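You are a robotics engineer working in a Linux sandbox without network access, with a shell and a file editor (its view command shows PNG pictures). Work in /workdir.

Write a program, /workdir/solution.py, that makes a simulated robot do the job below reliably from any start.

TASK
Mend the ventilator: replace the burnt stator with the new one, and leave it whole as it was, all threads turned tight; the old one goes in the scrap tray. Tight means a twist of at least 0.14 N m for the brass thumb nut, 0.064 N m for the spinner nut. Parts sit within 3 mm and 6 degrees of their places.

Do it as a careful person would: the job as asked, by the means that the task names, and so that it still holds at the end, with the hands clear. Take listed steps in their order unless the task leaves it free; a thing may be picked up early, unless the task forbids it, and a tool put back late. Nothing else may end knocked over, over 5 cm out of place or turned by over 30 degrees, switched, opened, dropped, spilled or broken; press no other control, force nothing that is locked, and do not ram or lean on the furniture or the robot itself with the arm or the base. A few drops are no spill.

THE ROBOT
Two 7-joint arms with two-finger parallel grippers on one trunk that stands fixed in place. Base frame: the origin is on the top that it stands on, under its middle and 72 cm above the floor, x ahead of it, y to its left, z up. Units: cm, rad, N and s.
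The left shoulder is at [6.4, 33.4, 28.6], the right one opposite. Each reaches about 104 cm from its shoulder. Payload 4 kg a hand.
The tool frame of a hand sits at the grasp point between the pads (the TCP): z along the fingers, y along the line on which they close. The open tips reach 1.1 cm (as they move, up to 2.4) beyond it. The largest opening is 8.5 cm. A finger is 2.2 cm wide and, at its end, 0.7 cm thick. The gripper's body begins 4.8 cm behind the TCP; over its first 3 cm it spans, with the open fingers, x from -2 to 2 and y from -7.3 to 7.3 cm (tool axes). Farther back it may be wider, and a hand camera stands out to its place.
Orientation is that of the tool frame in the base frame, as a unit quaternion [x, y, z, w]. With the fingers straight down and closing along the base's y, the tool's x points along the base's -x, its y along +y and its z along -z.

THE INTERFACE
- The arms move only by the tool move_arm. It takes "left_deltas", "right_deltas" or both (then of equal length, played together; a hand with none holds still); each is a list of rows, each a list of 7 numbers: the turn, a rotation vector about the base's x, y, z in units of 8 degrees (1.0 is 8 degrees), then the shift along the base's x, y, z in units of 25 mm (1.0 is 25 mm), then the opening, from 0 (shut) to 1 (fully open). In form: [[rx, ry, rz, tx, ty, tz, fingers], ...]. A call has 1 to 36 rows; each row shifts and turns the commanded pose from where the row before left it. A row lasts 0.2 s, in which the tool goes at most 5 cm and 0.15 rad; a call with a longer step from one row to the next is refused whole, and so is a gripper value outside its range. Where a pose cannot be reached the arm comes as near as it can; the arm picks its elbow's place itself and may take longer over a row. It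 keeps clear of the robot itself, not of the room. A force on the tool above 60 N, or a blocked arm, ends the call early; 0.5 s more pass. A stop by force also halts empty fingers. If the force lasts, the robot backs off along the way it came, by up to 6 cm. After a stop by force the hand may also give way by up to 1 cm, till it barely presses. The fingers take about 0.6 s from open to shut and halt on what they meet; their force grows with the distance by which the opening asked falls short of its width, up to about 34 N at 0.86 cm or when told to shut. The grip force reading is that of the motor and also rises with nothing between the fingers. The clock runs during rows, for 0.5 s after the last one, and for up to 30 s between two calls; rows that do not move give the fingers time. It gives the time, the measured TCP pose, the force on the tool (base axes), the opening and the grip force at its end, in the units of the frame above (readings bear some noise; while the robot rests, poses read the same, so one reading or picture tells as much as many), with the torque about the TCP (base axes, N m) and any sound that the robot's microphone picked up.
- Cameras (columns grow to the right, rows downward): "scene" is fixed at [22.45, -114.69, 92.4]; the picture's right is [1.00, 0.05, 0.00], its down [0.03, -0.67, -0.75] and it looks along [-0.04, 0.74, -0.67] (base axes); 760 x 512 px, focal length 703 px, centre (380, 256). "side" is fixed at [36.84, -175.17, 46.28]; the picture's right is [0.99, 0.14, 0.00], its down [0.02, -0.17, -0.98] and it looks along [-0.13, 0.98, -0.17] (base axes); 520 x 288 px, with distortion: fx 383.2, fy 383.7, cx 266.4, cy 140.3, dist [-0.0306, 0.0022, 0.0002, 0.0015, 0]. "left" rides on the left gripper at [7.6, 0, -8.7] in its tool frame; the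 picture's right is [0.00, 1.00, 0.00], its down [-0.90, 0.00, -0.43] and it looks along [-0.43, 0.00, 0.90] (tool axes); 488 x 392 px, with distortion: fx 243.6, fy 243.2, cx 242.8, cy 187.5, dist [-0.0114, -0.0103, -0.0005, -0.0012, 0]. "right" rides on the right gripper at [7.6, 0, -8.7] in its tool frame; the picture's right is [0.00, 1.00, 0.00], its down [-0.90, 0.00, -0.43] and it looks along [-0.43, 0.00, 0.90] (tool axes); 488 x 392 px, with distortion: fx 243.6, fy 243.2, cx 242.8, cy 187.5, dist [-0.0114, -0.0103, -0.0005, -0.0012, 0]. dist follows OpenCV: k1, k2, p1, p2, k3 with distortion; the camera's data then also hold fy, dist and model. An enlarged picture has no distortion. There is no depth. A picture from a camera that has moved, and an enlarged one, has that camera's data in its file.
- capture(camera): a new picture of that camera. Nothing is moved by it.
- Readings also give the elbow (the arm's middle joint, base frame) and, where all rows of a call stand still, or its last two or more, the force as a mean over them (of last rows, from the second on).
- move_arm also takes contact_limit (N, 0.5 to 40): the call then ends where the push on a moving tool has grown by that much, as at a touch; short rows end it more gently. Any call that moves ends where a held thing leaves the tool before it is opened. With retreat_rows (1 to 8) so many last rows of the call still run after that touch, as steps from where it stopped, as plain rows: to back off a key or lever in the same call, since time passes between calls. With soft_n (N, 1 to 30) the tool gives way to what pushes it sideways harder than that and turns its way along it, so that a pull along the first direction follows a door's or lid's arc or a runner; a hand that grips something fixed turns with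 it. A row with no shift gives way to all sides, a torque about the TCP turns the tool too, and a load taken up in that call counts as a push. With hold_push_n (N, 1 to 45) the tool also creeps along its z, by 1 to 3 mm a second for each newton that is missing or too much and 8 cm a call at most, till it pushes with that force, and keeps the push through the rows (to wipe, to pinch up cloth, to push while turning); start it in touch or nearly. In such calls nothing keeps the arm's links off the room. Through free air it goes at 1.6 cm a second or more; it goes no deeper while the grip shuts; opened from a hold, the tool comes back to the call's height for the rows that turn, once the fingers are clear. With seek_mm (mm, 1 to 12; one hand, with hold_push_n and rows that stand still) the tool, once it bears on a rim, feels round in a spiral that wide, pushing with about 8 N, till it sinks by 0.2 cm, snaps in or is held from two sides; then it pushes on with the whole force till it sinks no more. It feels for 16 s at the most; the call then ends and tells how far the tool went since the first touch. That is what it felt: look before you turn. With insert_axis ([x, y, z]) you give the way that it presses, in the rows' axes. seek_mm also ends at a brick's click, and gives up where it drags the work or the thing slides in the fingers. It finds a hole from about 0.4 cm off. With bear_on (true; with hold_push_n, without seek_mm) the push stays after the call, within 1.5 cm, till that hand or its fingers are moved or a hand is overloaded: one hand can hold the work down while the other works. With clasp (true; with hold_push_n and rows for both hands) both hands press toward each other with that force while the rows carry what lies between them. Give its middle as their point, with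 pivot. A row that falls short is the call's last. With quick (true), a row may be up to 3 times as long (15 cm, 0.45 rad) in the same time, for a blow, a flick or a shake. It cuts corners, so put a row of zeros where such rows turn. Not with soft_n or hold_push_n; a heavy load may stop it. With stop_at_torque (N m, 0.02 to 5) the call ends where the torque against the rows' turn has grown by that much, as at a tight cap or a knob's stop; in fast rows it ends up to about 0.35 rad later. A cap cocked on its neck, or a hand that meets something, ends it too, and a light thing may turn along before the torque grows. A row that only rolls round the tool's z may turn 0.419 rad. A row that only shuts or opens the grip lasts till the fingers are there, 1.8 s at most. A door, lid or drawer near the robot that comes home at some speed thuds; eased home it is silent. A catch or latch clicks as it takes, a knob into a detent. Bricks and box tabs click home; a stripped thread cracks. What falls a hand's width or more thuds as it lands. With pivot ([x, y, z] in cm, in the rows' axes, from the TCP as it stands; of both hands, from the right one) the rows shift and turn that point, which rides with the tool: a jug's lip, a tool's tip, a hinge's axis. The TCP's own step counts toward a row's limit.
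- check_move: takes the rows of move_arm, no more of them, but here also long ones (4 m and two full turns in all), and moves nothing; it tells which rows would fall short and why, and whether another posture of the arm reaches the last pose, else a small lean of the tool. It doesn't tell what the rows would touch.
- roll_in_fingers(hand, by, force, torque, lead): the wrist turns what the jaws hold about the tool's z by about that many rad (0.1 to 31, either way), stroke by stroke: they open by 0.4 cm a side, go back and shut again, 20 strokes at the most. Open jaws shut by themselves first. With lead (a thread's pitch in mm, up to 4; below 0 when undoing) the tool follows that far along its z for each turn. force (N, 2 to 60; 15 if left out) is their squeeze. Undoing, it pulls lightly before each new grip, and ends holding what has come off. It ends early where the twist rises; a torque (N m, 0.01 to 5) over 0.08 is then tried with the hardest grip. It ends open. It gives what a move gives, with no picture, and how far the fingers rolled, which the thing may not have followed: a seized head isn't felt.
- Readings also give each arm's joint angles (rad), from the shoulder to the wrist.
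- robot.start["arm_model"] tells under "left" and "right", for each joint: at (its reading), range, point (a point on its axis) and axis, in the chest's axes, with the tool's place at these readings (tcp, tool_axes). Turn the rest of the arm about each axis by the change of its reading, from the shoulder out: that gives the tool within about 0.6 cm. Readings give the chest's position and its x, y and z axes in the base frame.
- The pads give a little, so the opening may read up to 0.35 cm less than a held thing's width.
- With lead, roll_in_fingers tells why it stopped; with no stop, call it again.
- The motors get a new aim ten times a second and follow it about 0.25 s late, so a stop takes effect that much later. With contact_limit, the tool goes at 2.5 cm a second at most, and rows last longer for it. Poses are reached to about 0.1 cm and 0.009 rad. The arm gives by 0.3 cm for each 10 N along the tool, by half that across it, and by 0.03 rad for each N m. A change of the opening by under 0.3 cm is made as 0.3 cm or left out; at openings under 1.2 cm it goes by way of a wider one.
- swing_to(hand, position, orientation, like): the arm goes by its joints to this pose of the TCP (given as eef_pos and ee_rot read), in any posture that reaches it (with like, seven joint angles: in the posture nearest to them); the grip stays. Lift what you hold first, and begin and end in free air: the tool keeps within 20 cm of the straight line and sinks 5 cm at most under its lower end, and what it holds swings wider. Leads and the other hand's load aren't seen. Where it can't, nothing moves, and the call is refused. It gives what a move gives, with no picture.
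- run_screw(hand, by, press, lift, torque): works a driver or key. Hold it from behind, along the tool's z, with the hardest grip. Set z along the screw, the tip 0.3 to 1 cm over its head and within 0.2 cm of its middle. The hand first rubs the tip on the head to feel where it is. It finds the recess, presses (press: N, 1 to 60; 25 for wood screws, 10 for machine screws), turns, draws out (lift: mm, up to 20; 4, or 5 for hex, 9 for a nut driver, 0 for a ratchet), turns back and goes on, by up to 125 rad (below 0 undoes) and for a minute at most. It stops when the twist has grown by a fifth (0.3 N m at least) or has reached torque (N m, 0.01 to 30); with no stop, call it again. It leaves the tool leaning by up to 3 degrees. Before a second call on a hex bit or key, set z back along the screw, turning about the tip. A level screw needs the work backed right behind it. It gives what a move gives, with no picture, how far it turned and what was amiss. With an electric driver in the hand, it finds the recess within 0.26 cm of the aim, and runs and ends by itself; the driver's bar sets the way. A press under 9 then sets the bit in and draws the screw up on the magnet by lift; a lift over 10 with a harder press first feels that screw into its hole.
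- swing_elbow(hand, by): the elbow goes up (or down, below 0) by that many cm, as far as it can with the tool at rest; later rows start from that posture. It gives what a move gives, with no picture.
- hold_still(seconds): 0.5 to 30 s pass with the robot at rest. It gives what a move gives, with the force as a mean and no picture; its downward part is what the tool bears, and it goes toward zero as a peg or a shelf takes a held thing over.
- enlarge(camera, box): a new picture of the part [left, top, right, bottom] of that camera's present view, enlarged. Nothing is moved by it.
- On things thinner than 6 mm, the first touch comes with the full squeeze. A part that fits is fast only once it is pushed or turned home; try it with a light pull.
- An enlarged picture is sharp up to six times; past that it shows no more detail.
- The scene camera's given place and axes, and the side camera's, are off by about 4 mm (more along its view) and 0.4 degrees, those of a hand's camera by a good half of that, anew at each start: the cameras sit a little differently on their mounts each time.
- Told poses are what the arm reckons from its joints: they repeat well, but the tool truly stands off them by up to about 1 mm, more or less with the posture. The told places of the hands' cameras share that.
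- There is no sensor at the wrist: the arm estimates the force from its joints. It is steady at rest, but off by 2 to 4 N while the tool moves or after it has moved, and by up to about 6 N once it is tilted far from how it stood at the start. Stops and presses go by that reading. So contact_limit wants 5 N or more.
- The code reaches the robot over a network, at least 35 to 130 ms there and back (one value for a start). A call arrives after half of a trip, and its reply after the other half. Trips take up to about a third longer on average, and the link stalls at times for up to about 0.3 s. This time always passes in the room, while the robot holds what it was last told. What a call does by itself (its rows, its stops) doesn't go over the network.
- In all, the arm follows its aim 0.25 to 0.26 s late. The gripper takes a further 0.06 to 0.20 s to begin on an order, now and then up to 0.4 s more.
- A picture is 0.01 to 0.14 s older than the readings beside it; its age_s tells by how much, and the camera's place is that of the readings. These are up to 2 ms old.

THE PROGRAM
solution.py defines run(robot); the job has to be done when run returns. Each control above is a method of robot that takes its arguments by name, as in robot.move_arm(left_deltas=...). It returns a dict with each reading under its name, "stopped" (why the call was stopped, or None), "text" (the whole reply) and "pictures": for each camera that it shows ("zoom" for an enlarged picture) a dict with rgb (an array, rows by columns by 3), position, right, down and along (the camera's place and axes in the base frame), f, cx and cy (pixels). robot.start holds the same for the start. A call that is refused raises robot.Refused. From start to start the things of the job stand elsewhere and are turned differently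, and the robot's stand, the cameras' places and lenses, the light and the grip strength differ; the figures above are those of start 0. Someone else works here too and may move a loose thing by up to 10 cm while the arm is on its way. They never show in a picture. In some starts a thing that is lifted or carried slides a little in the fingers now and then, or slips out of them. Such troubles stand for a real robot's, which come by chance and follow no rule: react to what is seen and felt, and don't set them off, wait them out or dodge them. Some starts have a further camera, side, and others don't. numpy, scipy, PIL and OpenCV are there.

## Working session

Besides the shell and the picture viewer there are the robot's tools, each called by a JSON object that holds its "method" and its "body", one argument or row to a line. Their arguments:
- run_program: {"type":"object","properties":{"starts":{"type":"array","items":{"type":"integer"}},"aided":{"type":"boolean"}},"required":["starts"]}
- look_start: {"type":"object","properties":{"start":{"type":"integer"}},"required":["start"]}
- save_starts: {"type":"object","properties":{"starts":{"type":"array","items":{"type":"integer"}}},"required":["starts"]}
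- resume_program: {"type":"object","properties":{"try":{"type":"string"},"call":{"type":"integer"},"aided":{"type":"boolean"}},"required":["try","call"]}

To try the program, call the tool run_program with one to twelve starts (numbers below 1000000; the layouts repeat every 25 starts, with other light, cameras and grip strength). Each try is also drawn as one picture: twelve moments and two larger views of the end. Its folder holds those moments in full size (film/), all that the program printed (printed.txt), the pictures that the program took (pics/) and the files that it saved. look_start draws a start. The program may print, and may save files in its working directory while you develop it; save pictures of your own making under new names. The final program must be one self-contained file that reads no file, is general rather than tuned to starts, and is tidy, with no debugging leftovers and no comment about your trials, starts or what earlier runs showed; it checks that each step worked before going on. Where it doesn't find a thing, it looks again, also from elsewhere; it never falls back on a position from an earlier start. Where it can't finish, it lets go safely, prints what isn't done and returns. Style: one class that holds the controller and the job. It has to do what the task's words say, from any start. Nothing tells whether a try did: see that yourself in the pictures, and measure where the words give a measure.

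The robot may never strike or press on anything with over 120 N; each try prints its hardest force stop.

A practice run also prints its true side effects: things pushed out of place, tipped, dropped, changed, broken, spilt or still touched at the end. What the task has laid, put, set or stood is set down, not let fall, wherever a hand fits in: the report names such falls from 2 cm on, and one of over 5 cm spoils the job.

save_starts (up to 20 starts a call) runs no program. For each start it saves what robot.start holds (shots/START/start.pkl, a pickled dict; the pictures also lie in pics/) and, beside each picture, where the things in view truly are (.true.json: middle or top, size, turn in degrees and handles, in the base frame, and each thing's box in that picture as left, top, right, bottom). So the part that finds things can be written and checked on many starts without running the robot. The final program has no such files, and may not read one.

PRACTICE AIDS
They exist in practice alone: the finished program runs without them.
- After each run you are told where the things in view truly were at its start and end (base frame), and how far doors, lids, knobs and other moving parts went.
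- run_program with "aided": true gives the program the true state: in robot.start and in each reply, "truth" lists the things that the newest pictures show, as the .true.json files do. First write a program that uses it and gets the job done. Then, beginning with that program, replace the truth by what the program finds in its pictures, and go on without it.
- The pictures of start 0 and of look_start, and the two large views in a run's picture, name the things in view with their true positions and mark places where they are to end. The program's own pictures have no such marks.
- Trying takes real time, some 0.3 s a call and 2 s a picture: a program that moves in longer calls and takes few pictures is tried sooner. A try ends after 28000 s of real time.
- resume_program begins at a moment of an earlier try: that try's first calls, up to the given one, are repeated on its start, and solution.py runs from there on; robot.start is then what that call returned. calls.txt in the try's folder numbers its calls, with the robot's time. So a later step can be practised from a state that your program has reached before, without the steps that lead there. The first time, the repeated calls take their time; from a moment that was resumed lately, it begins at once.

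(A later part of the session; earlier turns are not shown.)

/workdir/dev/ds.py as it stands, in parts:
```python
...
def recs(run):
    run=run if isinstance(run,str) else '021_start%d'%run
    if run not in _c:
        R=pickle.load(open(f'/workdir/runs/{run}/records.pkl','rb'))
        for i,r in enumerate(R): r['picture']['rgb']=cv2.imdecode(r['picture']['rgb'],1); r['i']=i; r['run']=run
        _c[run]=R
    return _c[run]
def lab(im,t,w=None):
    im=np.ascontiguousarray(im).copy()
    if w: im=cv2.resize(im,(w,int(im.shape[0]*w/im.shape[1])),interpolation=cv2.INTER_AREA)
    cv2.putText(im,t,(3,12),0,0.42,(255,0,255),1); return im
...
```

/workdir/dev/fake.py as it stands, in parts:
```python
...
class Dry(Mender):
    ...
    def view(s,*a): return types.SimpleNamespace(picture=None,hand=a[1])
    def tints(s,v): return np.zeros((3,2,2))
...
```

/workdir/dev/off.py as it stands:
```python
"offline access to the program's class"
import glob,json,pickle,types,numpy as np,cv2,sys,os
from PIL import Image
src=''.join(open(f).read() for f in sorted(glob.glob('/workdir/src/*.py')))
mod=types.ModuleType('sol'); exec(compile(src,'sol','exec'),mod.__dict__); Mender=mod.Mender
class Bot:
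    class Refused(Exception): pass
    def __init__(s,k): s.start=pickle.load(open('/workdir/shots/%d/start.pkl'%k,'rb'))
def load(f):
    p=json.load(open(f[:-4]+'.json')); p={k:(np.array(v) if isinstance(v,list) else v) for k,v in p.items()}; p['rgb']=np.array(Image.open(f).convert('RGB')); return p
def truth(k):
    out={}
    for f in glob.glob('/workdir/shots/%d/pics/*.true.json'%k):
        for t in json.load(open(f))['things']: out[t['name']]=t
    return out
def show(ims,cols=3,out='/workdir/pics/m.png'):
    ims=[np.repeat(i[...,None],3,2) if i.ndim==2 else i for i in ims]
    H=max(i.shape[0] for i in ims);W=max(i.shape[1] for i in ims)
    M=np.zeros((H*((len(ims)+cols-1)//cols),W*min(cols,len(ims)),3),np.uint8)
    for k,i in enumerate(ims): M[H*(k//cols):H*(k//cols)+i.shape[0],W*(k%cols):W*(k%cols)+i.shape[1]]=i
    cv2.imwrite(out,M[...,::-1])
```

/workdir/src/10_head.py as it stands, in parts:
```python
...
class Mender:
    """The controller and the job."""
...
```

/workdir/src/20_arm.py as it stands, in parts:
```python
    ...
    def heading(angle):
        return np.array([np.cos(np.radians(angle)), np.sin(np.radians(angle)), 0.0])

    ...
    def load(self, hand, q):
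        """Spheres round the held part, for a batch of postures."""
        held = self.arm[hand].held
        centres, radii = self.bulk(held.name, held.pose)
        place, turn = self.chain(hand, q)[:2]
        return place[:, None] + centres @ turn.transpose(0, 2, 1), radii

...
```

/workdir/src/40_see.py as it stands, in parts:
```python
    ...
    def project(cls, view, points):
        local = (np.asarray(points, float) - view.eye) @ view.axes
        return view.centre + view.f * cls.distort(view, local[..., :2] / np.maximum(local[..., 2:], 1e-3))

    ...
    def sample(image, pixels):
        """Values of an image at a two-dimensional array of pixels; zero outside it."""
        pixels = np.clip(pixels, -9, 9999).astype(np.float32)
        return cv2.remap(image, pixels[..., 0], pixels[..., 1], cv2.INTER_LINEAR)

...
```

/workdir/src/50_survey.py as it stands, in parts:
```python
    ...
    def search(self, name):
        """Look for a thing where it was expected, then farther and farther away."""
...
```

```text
[1070 1752s]     comes_off -> False
[1100 1782s] centred; first 0 ['cage roto [14.1, -9.9, 7.6] y83 t0', 'fan impel [14.5, -9.4, 12.1] y88 t0']
[1102 1787s] withdraw
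[1109 1796s] swing left
[1111 1799s] ['rear moto [14.1, -10.0, 5.0] y90 t0', 'new stato [14.1, -9.9, 4.3] y0 t0', 'cage roto [14.1, -9.9, 7.6] y83 t0', 'front mot [14.1, -9.9, 7.0] y90 t0', 'fan impel [14.5, -9.4, 12.1] y88 t0', 'dust coll [14.1, -9.9, 9.5] y80 t0', 'brass thu [17.1, -12.9, 8.3] y66 t0', 'brass thu [11.2, -7.0, 8.3] y-179 t0', 'spinner n [14.1, -9.9, 15.0] y-148 t0', 'burnt sta [15.6, 19.0, 2.6] y90 t0', 'scrap tra [15.7, 19.0, 0.4] y-90 tNone']
[1111 1799s] DONE

start 1134: the program ran to its end; ended at 1860 s after 1168 calls; force stops 0; side effects: none; picture: runs/037_start1134/film.png
truly, at the start (base frame, cm): rear motor shell middle [9.2, -15.0, 5.0], turned 90.0 degrees; new stator middle [-6.2, -40.8, 2.2], turned 127.0 degrees; front motor shell middle [9.2, -15.0, 7.0], turned 90.0 degrees; fan impeller middle [9.6, -14.5, 12.1], turned 90.0 degrees; dust collar middle [9.2, -15.0, 9.5], turned 90.0 degrees; brass thumb nut middle [12.1, -17.9, 8.3], turned 90.0 degrees; brass thumb nut middle [6.3, -12.1, 8.3], turned 90.0 degrees; spinner nut middle [9.2, -15.0, 15.0], turned 90.0 degrees; burnt stator middle [9.2, -15.0, 4.3], turned 90.0 degrees; scrap tray top [10.7, 14.0, 0.4], turned -90.0 degrees
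truly, at the end (base frame, cm): rear motor shell middle [9.3, -15.0, 5.0], turned 90.0 degrees; new stator middle [9.2, -14.9, 4.3], turned 180.0 degrees; front motor shell middle [9.2, -14.9, 7.0], turned 90.0 degrees; fan impeller middle [9.6, -14.4, 12.1], turned 88.0 degrees; dust collar middle [9.2, -14.9, 9.5], turned 89.0 degrees; brass thumb nut middle [12.2, -17.9, 8.3], turned -127.0 degrees; brass thumb nut middle [6.3, -12.0, 8.3], turned -122.0 degrees; spinner nut middle [9.2, -15.0, 15.0], turned -63.0 degrees; burnt stator middle [10.6, 13.8, 2.6], turned 90.0 degrees; scrap tray top [10.7, 14.0, 0.4], turned -90.0 degrees
-40.8, 1.7] y167 t0']
[951 1549s] regain impeller
[951 1549s] search impeller
[960 1562s] swing left
[981 1583s]    guesses impeller [[19.2, -41.0, 0.8]] recs to 100
[981 1583s] examine impeller [19.16, -41.0, 0.8]
[1011 1610s]       free fit 4 views [19.08, -41.17, 1.73] tilt 1 toward -19 a 0.46 cpu 16
[1011 1610s]    examined impeller True ([19.13, -41.19, 1.7], 0, 0.45) stands TRUE ['fan impel [18.6, -40.8, 1.7] y167 t0'] rec 108
[1011 1610s] install impeller
[1023 1645s]    seat impeller 0.44 ('err', [-0.0, 0.03]) 20.3 ['rear moto [9.2, -15.0, 5.0] y90 t0', 'cage roto [9.2, -14.9, 7.6] y115 t0']
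[1023 1645s] take impeller left -18 228.24
[1032 1653s]    inspect impeller True 0.78 [18.92, -41.35, 0.0] err [-0.07, -0.03, 0.0] 0.1 tilt 0  rec 111
[1040 1663s] insert left 170.33
[1048 1671s]    held impeller True 0.58 moved [0.03, -0.02, -0.0] tilt 0.3 err [0.03, -0.01, 0.02] 0.2 tilt 0 rec 112
[1058 1683s]    inspect impeller True 0.74 [9.19, -14.99, 10.4] err [0.01, 0.02, -0.0] -0.1 tilt 0 built rec 114
[1058 1683s] install spinner
[1064 1695s]    seat spinner 0.7 ('err', [0.0, -0.02]) -0.0 ['rear moto [9.2, -15.0, 5.0] y90 t0', 'cage roto [9.2, -14.9, 7.6] y115 t0']
[1064 1695s] take spinner left 0 60.05
[1068 1698s]    inspect spinner True 0.42 [16.51, 1.96, 0.0] err [0.01, -0.04, 0.0]  tilt 0  rec 116
[1077 1709s] insert left 59.96
[1083 1715s]    held spinner True 0.41 moved [-0.06, -0.09, 0.0] tilt 0.2 err [-0.1, -0.17, -0.12]  tilt 0 rec 117
[1095 1726s]    inspect spinner True 0.39 [9.19, -15.01, 14.04] err [-0.01, -0.11, -0.06]  tilt 0 built rec 119
[1095 1726s] screw_on spinner
[1101 1734s]    inspect spinner True 0.38 [9.19, -14.94, 14.04] err [-0.01, -0.04, -0.06]  tilt 0 built rec 121
[1106 1740s] bar_blades ('spinner', 282, 0, 120)
[1109 1746s] wind ('spinner', 282, 0, 120) -2.5 0.4
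[1118 1783s] tighten ('spinner', 282, 0, 120)
[1122 1809s] comes_off ('spinner', 282, 0, 120)
[1127 1815s]     comes_off -> False
[1156 1843s] centred; first 0 ['fan impel [9.6, -14.4, 12.1] y88 t0']
[1158 1847s] withdraw
[1166 1858s] swing left
[1168 1860s] ['rear moto [9.3, -15.0, 5.0] y90 t0', 'new stato [9.2, -14.9, 4.3] y180 t0', 'front mot [9.2, -14.9, 7.0] y90 t0', 'fan impel [9.6, -14.4, 12.1] y88 t0', 'dust coll [9.2, -14.9, 9.5] y89 t0', 'brass thu [12.2, -17.9, 8.3] y-127 t0', 'brass thu [6.3, -12.0, 8.3] y-122 t0', 'spinner n [9.2, -15.0, 15.0] y-63 t0', 'burnt sta [10.6, 13.8, 2.6] y90 t0', 'scrap tra [10.7, 14.0, 0.4] y-90 tNone']
[1168 1860s] DONE

start 1153: the program ran to its end; ended at 1658 s after 1043 calls; force stops 0; side effects: none; picture: runs/037_start1153/film.png
truly, at the start (base frame, cm): rear motor shell middle [19.2, 25.0, 5.0], turned 90.0 degrees; new stator middle [1.8, 12.5, 2.2], turned 166.0 degrees; cage rotor middle [19.2, 25.0, 7.6], turned 90.0 degrees; front motor shell middle [19.2, 25.0, 7.0], turned 90.0 degrees; fan impeller middle [19.6, 25.5, 12.1], turned 90.0 degrees; dust collar middle [19.2, 25.0, 9.5], turned 90.0 degrees; brass thumb nut middle [22.2, 22.0, 8.3], turned 90.0 degrees; brass thumb nut middle [16.3, 27.9, 8.3], turned 90.0 degrees; spinner nut middle [19.2, 25.0, 15.0], turned 90.0 degrees; burnt stator middle [19.2, 25.0, 4.3], turned 90.0 degrees; scrap tray top [20.7, 54.0, 0.4], turned -90.0 degrees; scrap tray middle [20.7, 54.0, 1.3], turned 90.0 degrees
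truly, at the end (base frame, cm): rear motor shell middle [19.2, 25.0, 5.0], turned 90.0 degrees; new stator middle [19.1, 24.9, 4.3], turned -180.0 degrees; cage rotor middle [19.2, 25.0, 7.6], turned 82.0 degrees; front motor shell middle [19.2, 25.0, 7.0], turned 90.0 degrees; fan impeller middle [19.6, 25.4, 12.1], turned 87.0 degrees; dust collar middle [19.2, 25.0, 9.5], turned 88.0 degrees; brass thumb nut middle [22.1, 22.0, 8.3], turned -87.0 degrees; brass thumb nut middle [16.2, 27.9, 8.3], turned -173.0 degrees; spinner nut middle [19.2, 25.0, 15.0], turned -104.0 degrees; burnt stator middle [20.6, 54.1, 2.6], turned 90.0 degrees; scrap tray top [20.7, 54.0, 0.4], turned -90.0 degrees; scrap tray middle [20.7, 54.0, 1.3], turned 90.0 degrees
ight 0 89.87
[875 1425s]    inspect collar True 0.78 [13.58, 14.05, 0.0] err [-0.02, -0.05, 0.0]  tilt 0  rec 90
[884 1436s] insert right 419.87
[890 1440s]    held collar True 0.51 moved [0.01, 0.03, 0.0] tilt 0.2 err [0.04, -0.08, -0.02]  tilt 0 rec 91
[900 1454s]    inspect collar True 0.59 [19.25, 24.91, 8.8] err [0.05, 0.01, -0.0]  tilt 0 built rec 92
[900 1454s] install impeller
[906 1460s]    seat impeller 0.5 ('err', [0.07, 0.03]) 31.9 ['rear moto [19.2, 24.9, 5.0] y90 t0', 'cage roto [19.3, 24.9, 7.6] y125 t0']
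[906 1460s] take impeller right 0 350.44
[914 1466s]    inspect impeller True 0.71 [24.07, 5.12, 0.0] err [0.09, 0.03, 0.0] 0.4 tilt 0  rec 95
[921 1475s] insert right 361.9
[930 1483s]    held impeller True 0.54 moved [-0.08, -0.02, -0.0] tilt 0.1 err [0.02, 0.02, -0.01] 0.1 tilt 0 rec 96
[939 1494s]    inspect impeller True 0.71 [19.31, 24.91, 10.4] err [-0.0, -0.04, -0.0] 0.2 tilt 0 built rec 98
[939 1494s] install spinner
[944 1497s]    seat spinner 0.7 ('err', [0.1, 0.02]) -0.1 ['rear moto [19.2, 24.9, 5.0] y90 t0', 'cage roto [19.3, 24.9, 7.6] y125 t0']
[944 1497s] take spinner right 0 29.75
[948 1502s]    inspect spinner True 0.44 [24.1, -10.05, 0.0] err [-0.0, -0.05, 0.0]  tilt 0  rec 100
[954 1510s] insert right 29.87
[961 1517s]    held spinner True 0.37 moved [0.05, 0.03, 0.0] tilt 0.2 err [-0.07, -0.0, -0.03]  tilt 0 rec 101
[971 1527s]    inspect spinner True 0.41 [19.2, 24.89, 14.04] err [0.0, -0.01, -0.06]  tilt 0 built rec 103
[971 1527s] screw_on spinner
[977 1531s]    inspect spinner True 0.43 [19.2, 24.87, 14.04] err [-0.0, -0.03, -0.06]  tilt 0 built rec 105
[981 1536s] bar_blades ('spinner', 30, 0, 120)
[985 1545s] wind ('spinner', 30, 0, 120) -2.5 0.4
[994 1583s] tighten ('spinner', 30, 0, 120)
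[998 1609s] comes_off ('spinner', 30, 0, 120)
[1003 1615s]     comes_off -> False
[1032 1643s] centred; first 0 ['cage roto [19.2, 25.0, 7.6] y82 t0', 'fan impel [19.6, 25.4, 12.1] y87 t0']
[1034 1647s] withdraw
[1041 1657s] swing right
[1043 1658s] ['rear moto [19.2, 25.0, 5.0] y90 t0', 'new stato [19.1, 24.9, 4.3] y-180 t0', 'cage roto [19.2, 25.0, 7.6] y82 t0', 'front mot [19.2, 25.0, 7.0] y90 t0', 'fan impel [19.6, 25.4, 12.1] y87 t0', 'dust coll [19.2, 25.0, 9.5] y88 t0', 'brass thu [22.1, 22.0, 8.3] y-87 t0', 'brass thu [16.2, 27.9, 8.3] y-173 t0', 'spinner n [19.2, 25.0, 15.0] y-104 t0', 'burnt sta [20.6, 54.1, 2.6] y90 t0', 'scrap tra [20.7, 54.0, 0.4] y-90 tNone', 'scrap tra [20.7, 54.0, 1.3] y90 t0']
[1043 1658s] DONE

start 1156: the program ran to its end; ended at 1968 s after 1253 calls; force stops 0; side effects: none; picture: runs/037_start1156/film.png
truly, at the start (base frame, cm): rear motor shell middle [19.2, 25.0, 5.0], turned 90.0 degrees; new stator middle [17.4, 8.5, 2.2], turned 115.0 degrees; cage rotor middle [19.2, 25.0, 7.6], turned 90.0 degrees; front motor shell middle [19.2, 25.0, 7.0], turned 90.0 degrees; fan impeller middle [19.6, 25.5, 12.1], turned 90.0 degrees; dust collar middle [19.2, 25.0, 9.5], turned 90.0 degrees; brass thumb nut middle [22.1, 22.1, 8.3], turned 90.0 degrees; brass thumb nut middle [16.3, 27.9, 8.3], turned 90.0 degrees; spinner nut middle [19.2, 25.0, 15.0], turned 90.0 degrees; burnt stator middle [19.2, 25.0, 4.3], turned 90.0 degrees; scrap tray top [20.7, 54.0, 0.4], turned -90.0 degrees; scrap tray middle [20.7, 54.0, 1.3], turned 90.0 degrees
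truly, at the end (base frame, cm): rear motor shell middle [19.2, 25.0, 5.0], turned 90.0 degrees; new stator middle [19.1, 25.1, 4.3], turned 90.0 degrees; cage rotor middle [19.2, 25.0, 7.6], turned 86.0 degrees; front motor shell middle [19.2, 25.1, 7.0], turned 90.0 degrees; fan impeller middle [19.6, 25.5, 12.1], turned 87.0 degrees; dust collar middle [19.2, 25.1, 9.5], turned 90.0 degrees; brass thumb nut middle [22.1, 22.1, 8.3], turned -140.0 degrees; brass thumb nut middle [16.2, 28.0, 8.3], turned 89.0 degrees; spinner nut middle [19.2, 25.0, 15.0], turned -117.0 degrees; burnt stator middle [20.5, 54.2, 2.6], turned 90.0 degrees; scrap tray top [20.7, 54.0, 0.4], turned -90.0 degrees; scrap tray middle [20.7, 54.0, 1.3], turned 90.0 degrees
1726s]    inspect collar True 0.78 [28.51, 14.3, 0.0] err [0.01, -0.0, 0.0]  tilt 0  rec 120
[1092 1735s] insert right 59.89
[1098 1740s]    held collar True 0.52 moved [0.0, -0.0, 0.0] tilt 0.2 err [-0.02, 0.07, -0.04]  tilt 0 rec 121
[1108 1753s]    inspect collar True 0.63 [19.2, 25.08, 8.8] err [-0.0, 0.08, -0.0]  tilt 0 built rec 122
[1108 1753s] install impeller
[1114 1759s]    seat impeller 0.5 ('err', [-0.0, 0.03]) 36.3 ['rear moto [19.2, 25.0, 5.0] y90 t0', 'cage roto [19.2, 25.0, 7.6] y131 t0']
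[1114 1759s] take impeller right 0 355.24
[1121 1766s]    inspect impeller True 0.71 [25.47, -12.83, 0.0] err [0.04, 0.0, 0.0] 0.3 tilt 0  rec 125
[1130 1776s] insert right 366.32
[1138 1785s]    held impeller True 0.53 moved [-0.03, 0.01, -0.0] tilt 0.1 err [0.13, 0.12, 0.06] 0.5 tilt 0 rec 126
[1147 1796s]    inspect impeller True 0.69 [19.22, 25.07, 10.4] err [0.07, 0.12, -0.0] 0.2 tilt 0 built rec 128
[1147 1796s] install spinner
[1152 1799s]    seat spinner 0.69 ('err', [0.03, 0.07]) -0.1 ['rear moto [19.2, 25.0, 5.0] y90 t0', 'cage roto [19.2, 25.0, 7.6] y131 t0']
[1152 1799s] take spinner right 0 29.89
[1156 1802s]    inspect spinner True 0.46 [15.03, -2.39, 0.0] err [0.03, 0.01, 0.0]  tilt 0  rec 130
[1165 1813s] insert right 29.89
[1171 1819s]    held spinner True 0.4 moved [-0.05, 0.01, 0.0] tilt 0.5 err [-0.05, 0.05, 0.03]  tilt 0 rec 131
[1180 1830s]    inspect spinner True 0.44 [19.21, 25.1, 14.04] err [0.01, 0.0, -0.06]  tilt 0 built rec 133
[1180 1830s] screw_on spinner
[1187 1834s]    inspect spinner True 0.43 [19.23, 25.13, 14.04] err [0.03, 0.03, -0.06]  tilt 0 built rec 135
[1190 1838s] bar_blades ('spinner', 24, 0, 120)
[1193 1846s] wind ('spinner', 24, 0, 120) -2.5 0.4
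[1202 1884s] tighten ('spinner', 24, 0, 120)
[1208 1918s] comes_off ('spinner', 24, 0, 120)
[1213 1924s]     comes_off -> False
[1242 1952s] centred; first 0 ['cage roto [19.2, 25.0, 7.6] y86 t0', 'fan impel [19.6, 25.5, 12.1] y87 t0']
[1244 1956s] withdraw
[1251 1967s] swing right
[1253 1968s] ['rear moto [19.2, 25.0, 5.0] y90 t0', 'new stato [19.1, 25.1, 4.3] y90 t0', 'cage roto [19.2, 25.0, 7.6] y86 t0', 'front mot [19.2, 25.1, 7.0] y90 t0', 'fan impel [19.6, 25.5, 12.1] y87 t0', 'dust coll [19.2, 25.1, 9.5] y90 t0', 'brass thu [22.1, 22.1, 8.3] y-140 t0', 'brass thu [16.2, 28.0, 8.3] y89 t0', 'spinner n [19.2, 25.0, 15.0] y-117 t0', 'burnt sta [20.5, 54.2, 2.6] y90 t0', 'scrap tra [20.7, 54.0, 0.4] y-90 tNone', 'scrap tra [20.7, 54.0, 1.3] y90 t0']
[1253 1968s] DONE
```

```bash
cd /workdir && for r in runs/037_*; do echo "== $r"; grep -n "False\|lose \|LOST\|BLOCKED\|failed\|  ! \|examined\|stand_up\|nudge\|make_room" $r/printed.txt | grep -v "comes_off\|force changed\|try " | cut -c1-210; done
```

```text
== runs/037_start1100
== runs/037_start1107
99:[618 1000s]    pinch failed
100:[618 1000s] lose second nut
101:[618 1000s]     take -> False
102:[619 1000s] LOST second nut ['brass thu [13.5, -21.9, 0.9] y-152 t0', 'brass thu [-0.7, -26.6, 0.9] y145 t0']
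108:[668 1038s]    examined second nut True ([-0.7, -26.46, 0.9], 0, 0.56) stands TRUE ['brass thu [13.5, -21.9, 0.9] y-152 t0', 'brass thu [-0.7, -26.6, 0.9] y145 t0'] rec 73
== runs/037_start1111
== runs/037_start1112
122:[758 1288s]    pinch failed
123:[758 1288s] lose collar
124:[758 1288s]     take -> False
125:[759 1288s] LOST collar ['dust coll [14.7, -10.1, 0.7] y39 t0']
132:[816 1356s]     examine -> False
133:[816 1356s]    examined collar False False lost TRUE ['dust coll [14.7, -10.1, 0.7] y39 t0'] rec 82
137:[858 1413s]    examined collar True ([14.77, -10.07, 0.7], 0, 0.7) stands TRUE ['dust coll [14.7, -10.1, 0.7] y39 t0'] rec 90
== runs/037_start1114
== runs/037_start1116
52:[354 590s]    ! move_arm ['left hand out of reach, approached as far as the arm can: row 8 (row 8: the arm would meet the other arm; short by 0.8 cm and 0.0 rad)']
== runs/037_start1118
== runs/037_start1121
50:[359 569s]    ! move_arm ['left hand out of reach, approached as far as the arm can: row 8 (row 8: the arm would meet the other arm; short by 0.9 cm and 0.0 rad)']
77:[494 805s]    held burnt stator False 0.55 moved [0.14, -0.06, -0.35] tilt 4.2 err [0.24, -0.09, 0.17] 0.1 tilt 5 rec 49
78:[494 805s] lose burnt stator
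79:[498 813s] lose burnt stator
80:[499 813s] LOST burnt stator ['burnt sta [20.7, 14.0, 2.6] y90 t0']
86:[550 873s]    examined burnt stator True ([20.69, 13.9, 2.55], 0, 0.63) stands TRUE ['burnt sta [20.7, 14.0, 2.6] y90 t0'] rec 61
== runs/037_start1123
84:[563 916s]    held new stator False 0.43 moved [0.36, 0.02, -0.7] tilt 10.3 err [0.43, 0.0, 0.62] -0.2 tilt 10 rec 53
94:[604 990s]    ! move_arm ['stopped in row 5 (right hand): the held thing left the tool; the commanded pose is now the measured one']
95:[604 990s] lose new stator
96:[607 992s] LOST new stator ['new stato [17.9, -38.6, 2.2] y6 t0']
102:[662 1041s]    examined new stator True ([17.95, -38.63, 2.15], 0, 0.48) stands TRUE ['new stato [17.9, -38.6, 2.2] y6 t0'] rec 69
== runs/037_start1134
32:[245 379s]    ! move_arm ['stopped in row 3 (right hand): the held thing left the tool; the commanded pose is now the measured one']
33:[245 379s] lose impeller
34:[248 382s] LOST impeller ['fan impel [9.5, -14.4, 13.4] y109 t7']
41:[308 458s]    examined impeller True ([9.49, -15.03, 13.34], 0, 0.57) lost TRUE ['fan impel [9.5, -14.4, 13.4] y109 t7'] rec 39
42:[308 458s] stand_up impeller left yaw 6.0 lean 15 -> 15 left 0 width 3.96 rating -2.0 to [19.5, -41.5, 0.0] 66.0
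45:[327 516s] lose impeller
46:[331 523s] lose impeller
47:[332 523s] LOST impeller ['fan impel [19.2, -41.0, 1.7] y170 t0']
54:[392 585s]    examined impeller True ([19.71, -41.35, 1.7], 0, 0.45) stands TRUE ['fan impel [19.2, -41.0, 1.7] y170 t0'] rec 51
152:[948 1547s]    ! move_arm ['stopped in row 4 (left hand): the held thing left the tool; the commanded pose is now the measured one']
153:[948 1547s] lose impeller
154:[951 1549s] LOST impeller ['fan impel [18.6, -40.8, 1.7] y167 t0']
161:[1011 1610s]    examined impeller True ([19.13, -41.19, 1.7], 0, 0.45) stands TRUE ['fan impel [18.6, -40.8, 1.7] y167 t0'] rec 108
== runs/037_start1153
38:[271 396s]    inspect collar False 0.78 [13.58, 14.03, 0.0] err [-0.02, -0.07, 0.0]  tilt 0  rec 34
39:[271 396s] lose collar
40:[272 396s] LOST collar ['dust coll [13.6, 14.1, 0.7] y118 t0']
46:[321 456s]    examined collar True ([13.56, 14.09, 0.7], 0, 0.75) stands TRUE ['dust coll [13.6, 14.1, 0.7] y118 t0'] rec 46
138:[863 1417s]    inspect collar False 0.78 [13.56, 14.09, 0.0] err [-0.04, -0.01, 0.0]  tilt 0  rec 86
140:[867 1420s]     take -> False
== runs/037_start1156
95:[602 957s]    ! move_arm ['stopped in row 6 (right hand): the held thing left the tool; the commanded pose is now the measured one']
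96:[602 957s] lose second nut
97:[605 960s] LOST second nut ['brass thu [-1.5, 11.0, 0.9] y-177 t0', 'brass thu [16.5, 44.6, 0.9] y167 t180']
104:[662 1014s]    examined second nut True ([16.47, 44.58, 0.89], 178, None) lost TRUE ['brass thu [-1.5, 11.0, 0.9] y-177 t0', 'brass thu [16.5, 44.6, 0.9] y167 t180'] rec 72
105:[662 1014s] stand_up second nut right yaw 102.0 lean -45 -> 45 left 89 width 2.2 rating -11.9 to [16.5, 5.0, 0.0] 132.0
106:[678 1047s]    ! move_arm ['stopped in row 5 (right hand): the held thing left the tool; the commanded pose is now the measured one']
107:[678 1047s] lose second nut
108:[681 1049s] LOST second nut []
115:[738 1116s]    examined second nut True ([16.44, 44.53, 0.92], 178, None) lost TRUE ['brass thu [-1.5, 11.0, 0.9] y-177 t0', 'brass thu [16.4, 44.6, 0.9] y167 t179'] rec 84
116:[738 1116s] stand_up second nut right yaw 102.0 lean -45 -> 45 left 89 width 2.2 rating -12.1 to [16.5, 5.0, 0.0] 132.0
119:[773 1184s] lose second nut
120:[777 1190s] lose second nut
121:[778 1190s] LOST second nut ['brass thu [-1.5, 11.0, 0.9] y-177 t0', 'brass thu [16.0, 4.4, 1.1] y-137 t90']
127:[824 1244s]    examined second nut True ([16.03, 4.5, 1.01], 90, None) lost TRUE ['brass thu [-1.5, 11.0, 0.9] y-177 t0', 'brass thu [16.0, 4.4, 1.1] y-137 t90'] rec 96
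128:[824 1244s] stand_up second nut left yaw 312.0 lean 30 -> -50 left 10 width 2.2 rating -4.7 to [18.0, 11.0, 0.0] 162.0
132:[848 1294s] lose second nut
133:[852 1301s] lose second nut
134:[853 1301s] LOST second nut ['brass thu [-1.5, 11.0, 0.9] y-177 t0', 'brass thu [18.3, 10.9, 0.9] y117 t0']
141:[916 1379s]    examined second nut True ([18.3, 10.97, 0.9], 0, 0.64) stands TRUE ['brass thu [-1.5, 11.0, 0.9] y-177 t0', 'brass thu [18.3, 10.9, 0.9] y117 t0'] rec 108
```

```bash
cd /workdir && sed -n 46,56p runs/037_start1116/printed.txt | cut -c1-200; sed -n 46,56p runs/037_start1121/printed.txt | cut -c1-200; grep -n "inspect new stator\|inspect burnt" runs/037_start1114/printed.txt | cut -c1-100; cat dev/mont.py; cat dev/ds.py
```

```text
[329 562s] park first nut
[329 562s] take first nut left 0 -44.92
[334 565s]    inspect first nut True 0.56 [17.18, -12.96, 8.0] err [0.08, 0.04, 0.0]  tilt 0 built rec 36
[344 577s] put_aside left ([13.5, -20.5, 0.0], -74.92)
[344 577s] set_down left [13.5, -20.5, 0.0] -74.92
[350 582s]    held first nut True 0.54 moved [0.02, 0.02, 0.0] tilt 0.0 err [-0.02, 0.02, 0.05]  tilt 1 rec 37
[354 590s]    ! move_arm ['left hand out of reach, approached as far as the arm can: row 8 (row 8: the arm would meet the other arm; short by 0.8 cm and 0.0 rad)']
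[356 591s]    inspect first nut True 0.73 [13.5, -20.66, 0.0] err [-0.0, 0.04, 0.0]  tilt 0  rec 38
[356 591s] undo second nut
[360 594s]    inspect second nut True 0.49 [11.21, -7.05, 7.4] err [0.01, 0.05, 0.0]  tilt 0 built rec 39
[366 602s] wind ('second nut', -45, 0, 96) 6.3 0.6
[339 546s]    inspect first nut True 0.54 [22.12, -17.96, 8.0] err [0.02, 0.04, 0.0]  tilt 0 built rec 35
[348 556s] put_aside left ([16.5, -26.5, 0.0], -75.05)
[348 556s] set_down left [16.5, -26.5, 0.0] -75.05
[355 562s]    held first nut True 0.54 moved [0.05, -0.01, -0.0] tilt 0.1 err [0.05, 0.05, 0.03]  tilt 1 rec 36
[359 569s]    ! move_arm ['left hand out of reach, approached as far as the arm can: row 8 (row 8: the arm would meet the other arm; short by 0.9 cm and 0.0 rad)']
[361 570s]    inspect first nut True 0.71 [16.34, -26.49, 0.0] err [0.04, 0.01, 0.0]  tilt 0  rec 37
[361 570s] undo second nut
[365 573s]    inspect second nut True 0.47 [16.22, -12.02, 7.4] err [0.02, 0.08, 0.0]  tilt 0 built rec 38
[371 580s] wind ('second nut', -45, 0, 96) 6.3 0.6
[397 675s] comes_off ('second nut', -45, 0, 96)
[404 685s] park second nut
70:[460 767s]    inspect burnt stator True 0.51 [19.19, -25.0, 2.15] err [0.09, -0.1, -0.05] 0.3 til
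73:[487 800s]    inspect burnt stator True 0.68 [20.91, 4.08, 0.4] err [0.11, -0.02, -0.0] 0.0 tilt 
77:[499 822s]    inspect new stator True 0.66 [12.5, -46.07, 0.0] err [0.1, -0.17, 0.0] -0.2 tilt 0 
80:[529 869s]    inspect new stator True 0.52 [19.28, -25.01, 2.15] err [0.18, -0.01, -0.05] 0.0 til
import sys
from PIL import Image, ImageDraw
import glob,os
def mont(files,cols=3,out='/workdir/pics/m.png',w=None):
    ims=[Image.open(f).convert('RGB') for f in files]
    if w: ims=[i.resize((w,int(i.height*w/i.width)),Image.LANCZOS) for i in ims]
    W=max(i.width for i in ims);H=max(i.height for i in ims)
    M=Image.new('RGB',(W*min(cols,len(ims)),H*((len(ims)+cols-1)//cols)))
    for k,i in enumerate(ims):
        ImageDraw.Draw(i).text((3,3),os.path.basename(files[k])[:-4],fill=(255,0,255))
        M.paste(i,(W*(k%cols),H*(k//cols)))
    M.save(out)
if __name__=='__main__':
    a=sys.argv[1:]
    cols=int(a[0]); w=int(a[1]) or None
    mont(a[2:],cols,w=w)
"the recorded pictures"
import pickle,cv2,numpy as np,glob
from off import *
_c={}
def recs(run):
    run=run if isinstance(run,str) else '021_start%d'%run
    if run not in _c:
        R=pickle.load(open(f'/workdir/runs/{run}/records.pkl','rb'))
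        for i,r in enumerate(R): r['picture']['rgb']=cv2.imdecode(r['picture']['rgb'],1); r['i']=i; r['run']=run
        _c[run]=R
    return _c[run]
def lab(im,t,w=None):
    im=np.ascontiguousarray(im).copy()
    if w: im=cv2.resize(im,(w,int(im.shape[0]*w/im.shape[1])),interpolation=cv2.INTER_AREA)
    cv2.putText(im,t,(3,12),0,0.42,(255,0,255),1); return im
def sheet(run,idx,cols=5,w=380):
    R=recs(run); show([lab(R[i]['picture']['rgb'],'%d %s %s'%(i,R[i]['fn'],R[i]['name']),w) for i in idx],cols)
```

```bash
cd /workdir/dev && cat off.py; python3 - <<'EOF'
from ds import *
A=recs('037_start1114'); B=recs('037_start1153')
ia=[r for r in A if r['name'] in('new stator','burnt stator') and r['fn']=='inspect']
ims=[lab(r['picture']['rgb'],'%d %s'%(r['i'],r['name']),420) for r in ia[-4:]+[B[34],B[86]]]
show(ims,3)
for i in (34,86):
    r=B[i]; m=Mender.__new__(Mender); v=m.view(r['picture'],None,r['mount']); t=np.dstack(m.tints(v)); p=r['guess'][0]
    pts=[p+m.heading(a)*0.8+m.UP*1.3 for a in range(0,360,15)]
    print(np.median(m.sample(t,m.project(v,[pts]))[0],0)-np.r_[r['tint'],0],r['tint'])
EOF
grep -n "^35[0-6] " ../runs/037_start1116/log.txt | cut -c1-260
```

```text
"offline access to the program's class"
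import glob,json,pickle,types,numpy as np,cv2,sys,os
from PIL import Image
src=''.join(open(f).read() for f in sorted(glob.glob('/workdir/src/*.py')))
mod=types.ModuleType('sol'); exec(compile(src,'sol','exec'),mod.__dict__); Mender=mod.Mender
class Bot:
    class Refused(Exception): pass
    def __init__(s,k): s.start=pickle.load(open('/workdir/shots/%d/start.pkl'%k,'rb'))
def load(f):
    p=json.load(open(f[:-4]+'.json')); p={k:(np.array(v) if isinstance(v,list) else v) for k,v in p.items()}; p['rgb']=np.array(Image.open(f).convert('RGB')); return p
def truth(k):
    out={}
    for f in glob.glob('/workdir/shots/%d/pics/*.true.json'%k):
        for t in json.load(open(f))['things']: out[t['name']]=t
    return out
def show(ims,cols=3,out='/workdir/pics/m.png'):
    ims=[np.repeat(i[...,None],3,2) if i.ndim==2 else i for i in ims]
    H=max(i.shape[0] for i in ims);W=max(i.shape[1] for i in ims)
    M=np.zeros((H*((len(ims)+cols-1)//cols),W*min(cols,len(ims)),3),np.uint8)
    for k,i in enumerate(ims): M[H*(k//cols):H*(k//cols)+i.shape[0],W*(k%cols):W*(k%cols)+i.shape[1]]=i
    cv2.imwrite(out,M[...,::-1])
[-0.11674305 -0.48233892  4.84162712] [0.10932636 0.51339459]
[-0.11635234 -0.4815665   4.76040506] [0.10932636 0.51339459]
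400:350 581.6 enlarge {'camera': 'left', 'box': [193, 191, 296, 273]} ['4.73 times; it has an f, cx and cy of its own']
402:351 582.9 move_arm {'left_deltas': 1, 'contact_limit': 9} p[13.49, -20.64, 6.73] yaw-75 F[-0.5, -0.2, -0.6] T[-0.01, -0.22, 0.06] gap2.18 gf23 q[1.35, 0.81, -0.14, 1.47, 0.13, 0.88, -0.22] 
403:352 586.1 move_arm {'left_deltas': 11, 'contact_limit': 6} p[13.51, -20.66, 3.08] yaw-75 F[-1.6, -0.3, 1.1] T[0.12, -0.27, 0.32] gap2.18 gf23 q[1.36, 0.87, -0.13, 1.49, 0.14, 0.8, -0.23] ["stopped in row 11 (left hand): the force on the tool changed by as 
404:353 587.3 move_arm {'left_deltas': 1} p[13.51, -20.67, 3.08] yaw-75 F[-1.6, -0.7, 0.7] T[0.11, -0.28, 0.31] gap3.59 gf0 q[1.36, 0.87, -0.13, 1.49, 0.14, 0.8, -0.23] 
405:354 589.6 move_arm {'left_deltas': 8} p[13.51, -20.61, 13.29] yaw-75 F[0.9, -1.6, 2.5] T[0.15, -0.02, -0.3] gap3.59 gf0 q[1.34, 0.72, -0.15, 1.41, 0.12, 1.03, -0.21] ['left hand out of reach, approached as far as the arm can: row 8 (row 8: the arm would me
407:355 590.7 hold_still {'seconds': 0.5} 
408:356 590.7 enlarge {'camera': 'left', 'box': [203, 134, 285, 199]} ['5.95 times; it has an f, cx and cy of its own']
```

View /workdir/pics/m.png

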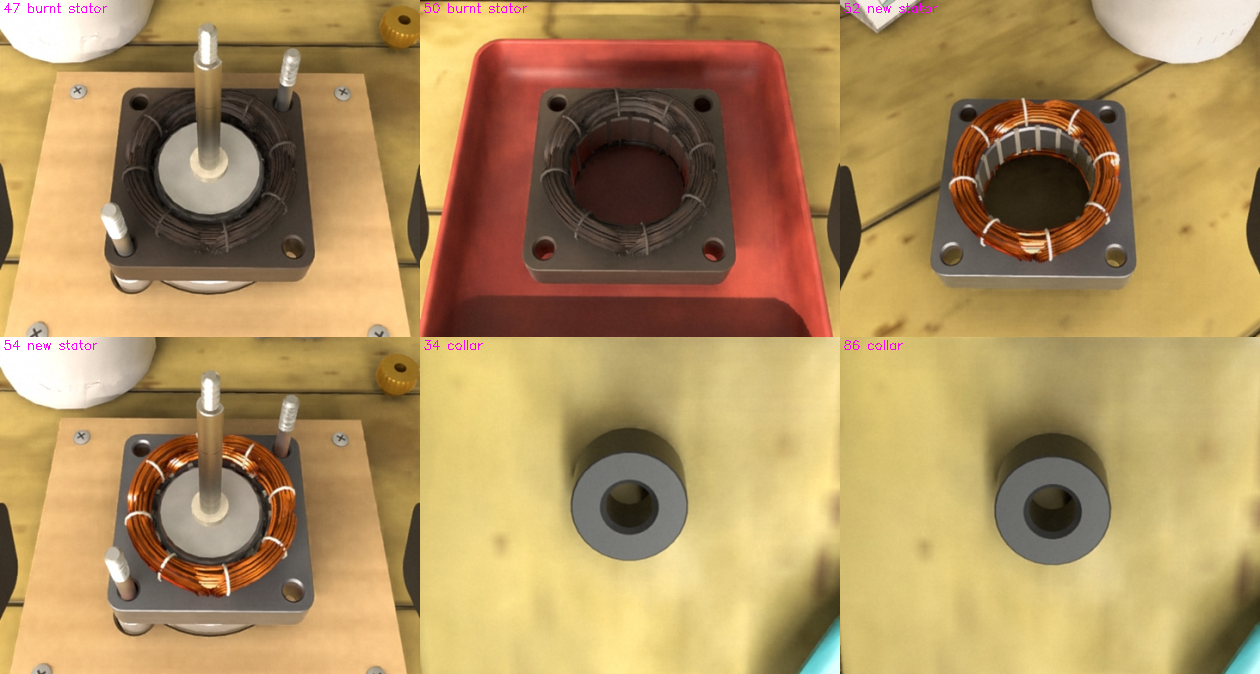

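```bash
cd /workdir/dev && grep -hoi "sound[^]]*\|crack[^]]*\|thud[^]]*\|click[^]]*" ../runs/03[57]_*/log.txt | sed 's/[0-9.]\+/N/g' | sort | uniq -c | sort -rn | head; grep -h roll_in ../runs/037_start1100/log.txt | cut -c1-520 | tail -4; python3 - <<'EOF'
import pickle,glob
for f in sorted(glob.glob('/workdir/runs/037*/records.pkl')):
    R=pickle.load(open(f,'rb')); out=[]
    k=max(i for i,r in enumerate(R) if r['fn']=='inspect')
    for r in R[k+2:]:
        t={x['name']:x for x in r['truth']}
        if 'cage rotor' in t and 'spinner nut' in t: out.append(((t['spinner nut']['yaw']-t['cage rotor']['yaw'])%360,t['cage rotor']['yaw']-t['fan impeller']['yaw']))
        elif 'spinner nut' in t: out.append(('s',t['spinner nut']['yaw'],t['fan impeller']['yaw']))
    print(f[14:28],out)
EOF
```

```text
727 1269.5 roll_in_fingers {'hand': 'left', 'by': 1.5009831567151235, 'force': 15.0, 'torque': 0.24} p[22.09, -28.0, 10.41] yaw-6 F[-0.9, 1.2, 0.9] T[0.1, -0.18, -0.1] gap3.23 gf0 q[1.47, 0.96, 0.39, 1.03, -0.34, 1.21, -1.01] ['fingers rolled: 0.035', 'strokes: 2', 'stopped: the twist at the wrist rose to the torque asked for']
865 1458.3 roll_in_fingers {'hand': 'left', 'by': 1.5009831567151235, 'force': 15.0, 'torque': 0.11} p[19.15, -25.0, 16.38] yaw-53 F[0.6, 0.5, 0.3] T[0.11, 0.04, -0.19] gap4.67 gf0 q[1.28, 0.8, -0.14, 1.13, 0.11, 1.22, -0.48] ['fingers rolled: 1.501', 'strokes: 2']
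867 1468.7 roll_in_fingers {'hand': 'left', 'by': 1.5009831567151235, 'force': 15.0, 'torque': 0.11} p[19.11, -24.93, 16.39] yaw-53 F[0.0, 0.1, 1.2] T[0.2, -0.13, 0.01] gap4.72 gf0 q[1.27, 0.8, -0.15, 1.12, 0.11, 1.23, -0.49] ['fingers rolled: 1.501', 'strokes: 2']
869 1483.3 roll_in_fingers {'hand': 'left', 'by': 1.5009831567151235, 'force': 15.0, 'torque': 0.11} p[19.14, -25.05, 16.38] yaw31 F[-0.5, 0.4, 1.4] T[0.42, -0.21, -0.01] gap4.77 gf0 q[1.44, 0.79, 0.2, 1.14, -0.15, 1.22, -1.79] ['fingers rolled: 0.035', 'strokes: 2', 'stopped: the twist at the wrist rose to the torque asked for']
037_start1100/ [(214.0, -20.0), (214.0, -20.0), (213.0, -20.0), (213.0, -15.0), (213.0, -2.0), (213.0, -2.0)]
037_start1107/ [(156.0, -19.0), (156.0, -19.0), (156.0, -19.0), (157.0, -18.0), (156.0, -2.0), (156.0, -2.0)]
037_start1111/ [(205.0, -20.0), (205.0, -20.0), (205.0, -20.0), (205.0, -19.0), (205.0, -3.0), (205.0, -3.0), (205.0, -4.0)]
037_start1112/ [(240.0, -20.0), (240.0, -20.0), (240.0, -20.0), (241.0, -15.0), (241.0, -4.0), (241.0, -4.0)]
037_start1114/ [(95.0, -20.0), (95.0, -20.0), (95.0, -20.0), (95.0, -14.0), (95.0, -3.0), (95.0, -2.0)]
037_start1116/ [(222.0, -20.0), (222.0, -20.0), (222.0, -20.0), (222.0, -19.0), (223.0, -7.0), (222.0, -3.0), (222.0, -3.0)]
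037_start1118/ [(211.0, -19.0), (211.0, -19.0), (211.0, -19.0), (211.0, -11.0), (211.0, 1.0), (211.0, 1.0)]
037_start1121/ [(173.0, -21.0), (173.0, -21.0), (173.0, -21.0), (172.0, -19.0), (173.0, -4.0), (173.0, -4.0), (172.0, -3.0)]
037_start1123/ [(129.0, -20.0), (129.0, -20.0), (129.0, -20.0), (130.0, -20.0), (130.0, -5.0), (130.0, -5.0), (129.0, -5.0)]
037_start1134/ [(214.0, -20.0), (214.0, -20.0), (214.0, -20.0), (214.0, -19.0), (214.0, -4.0), (214.0, -4.0), (214.0, -4.0)]
037_start1153/ [(175.0, -20.0), (175.0, -20.0), (174.0, -20.0), (174.0, -19.0), (175.0, -5.0), (174.0, -5.0), (175.0, -5.0)]
037_start1156/ [(157.0, -21.0), (157.0, -21.0), (157.0, -20.0), (157.0, -19.0), (156.0, -1.0), (157.0, 0.0), (157.0, -1.0)]
```

```bash
cd /workdir && python3 - <<'EOF'
import glob,re,collections
out=collections.defaultdict(list); n=0; withdrop=0
for f in sorted(glob.glob('runs/0[23]*/printed.txt')):
    L=open(f).read().split('\n')
    if '034_' not in f and any('install' in l or 'LOST' in l for l in L): n+=1
    for i,l in enumerate(L):
        if 'held thing left' in l:
            for k in L[i:i+4]:
                m=re.search(r'LOST ([a-z ]+) \[(.*)\]',k)
                if m:
                    t=re.findall(r'([\d.]+)\] y-?\d+ t(\d+)',m.group(2)); out[m.group(1).split()[-1]].append(f[5:8]+':'+'/'.join('z%s,t%s'%x for x in t)); break
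print(n)
for k,v in out.items(): print(k,len(v),' '.join(v))
EOF
```

```text
48
spinner 2 027:z1.2,t0 034:z15.2,t0
shell 5 027:z1.9,t174 035:z1.8,t0 035:z1.8,t0 035:z1.8,t0 035:z1.8,t0
impeller 8 027:z70.3,t0 033:z1.7,t0 033:z70.3,t180 035:z1.9,t5 035:z13.8,t42 035:z12.1,t0 037:z13.4,t7 037:z1.7,t0
nut 6 027:z0.9,t0/z3.3,t0 035:z0.9,t0/z1.1,t90 035:z0.9,t0/z8.9,t0 035:z0.9,t0/z0.9,t0 037:z0.9,t0/z0.9,t180 037:
stator 7 027:z2.2,t0 033:z2.2,t180 033:z4.3,t0 033:z2.2,t0 035:z4.3,t0 035:z2.2,t0 037:z2.2,t0
collar 1 033:z0.7,t0
```

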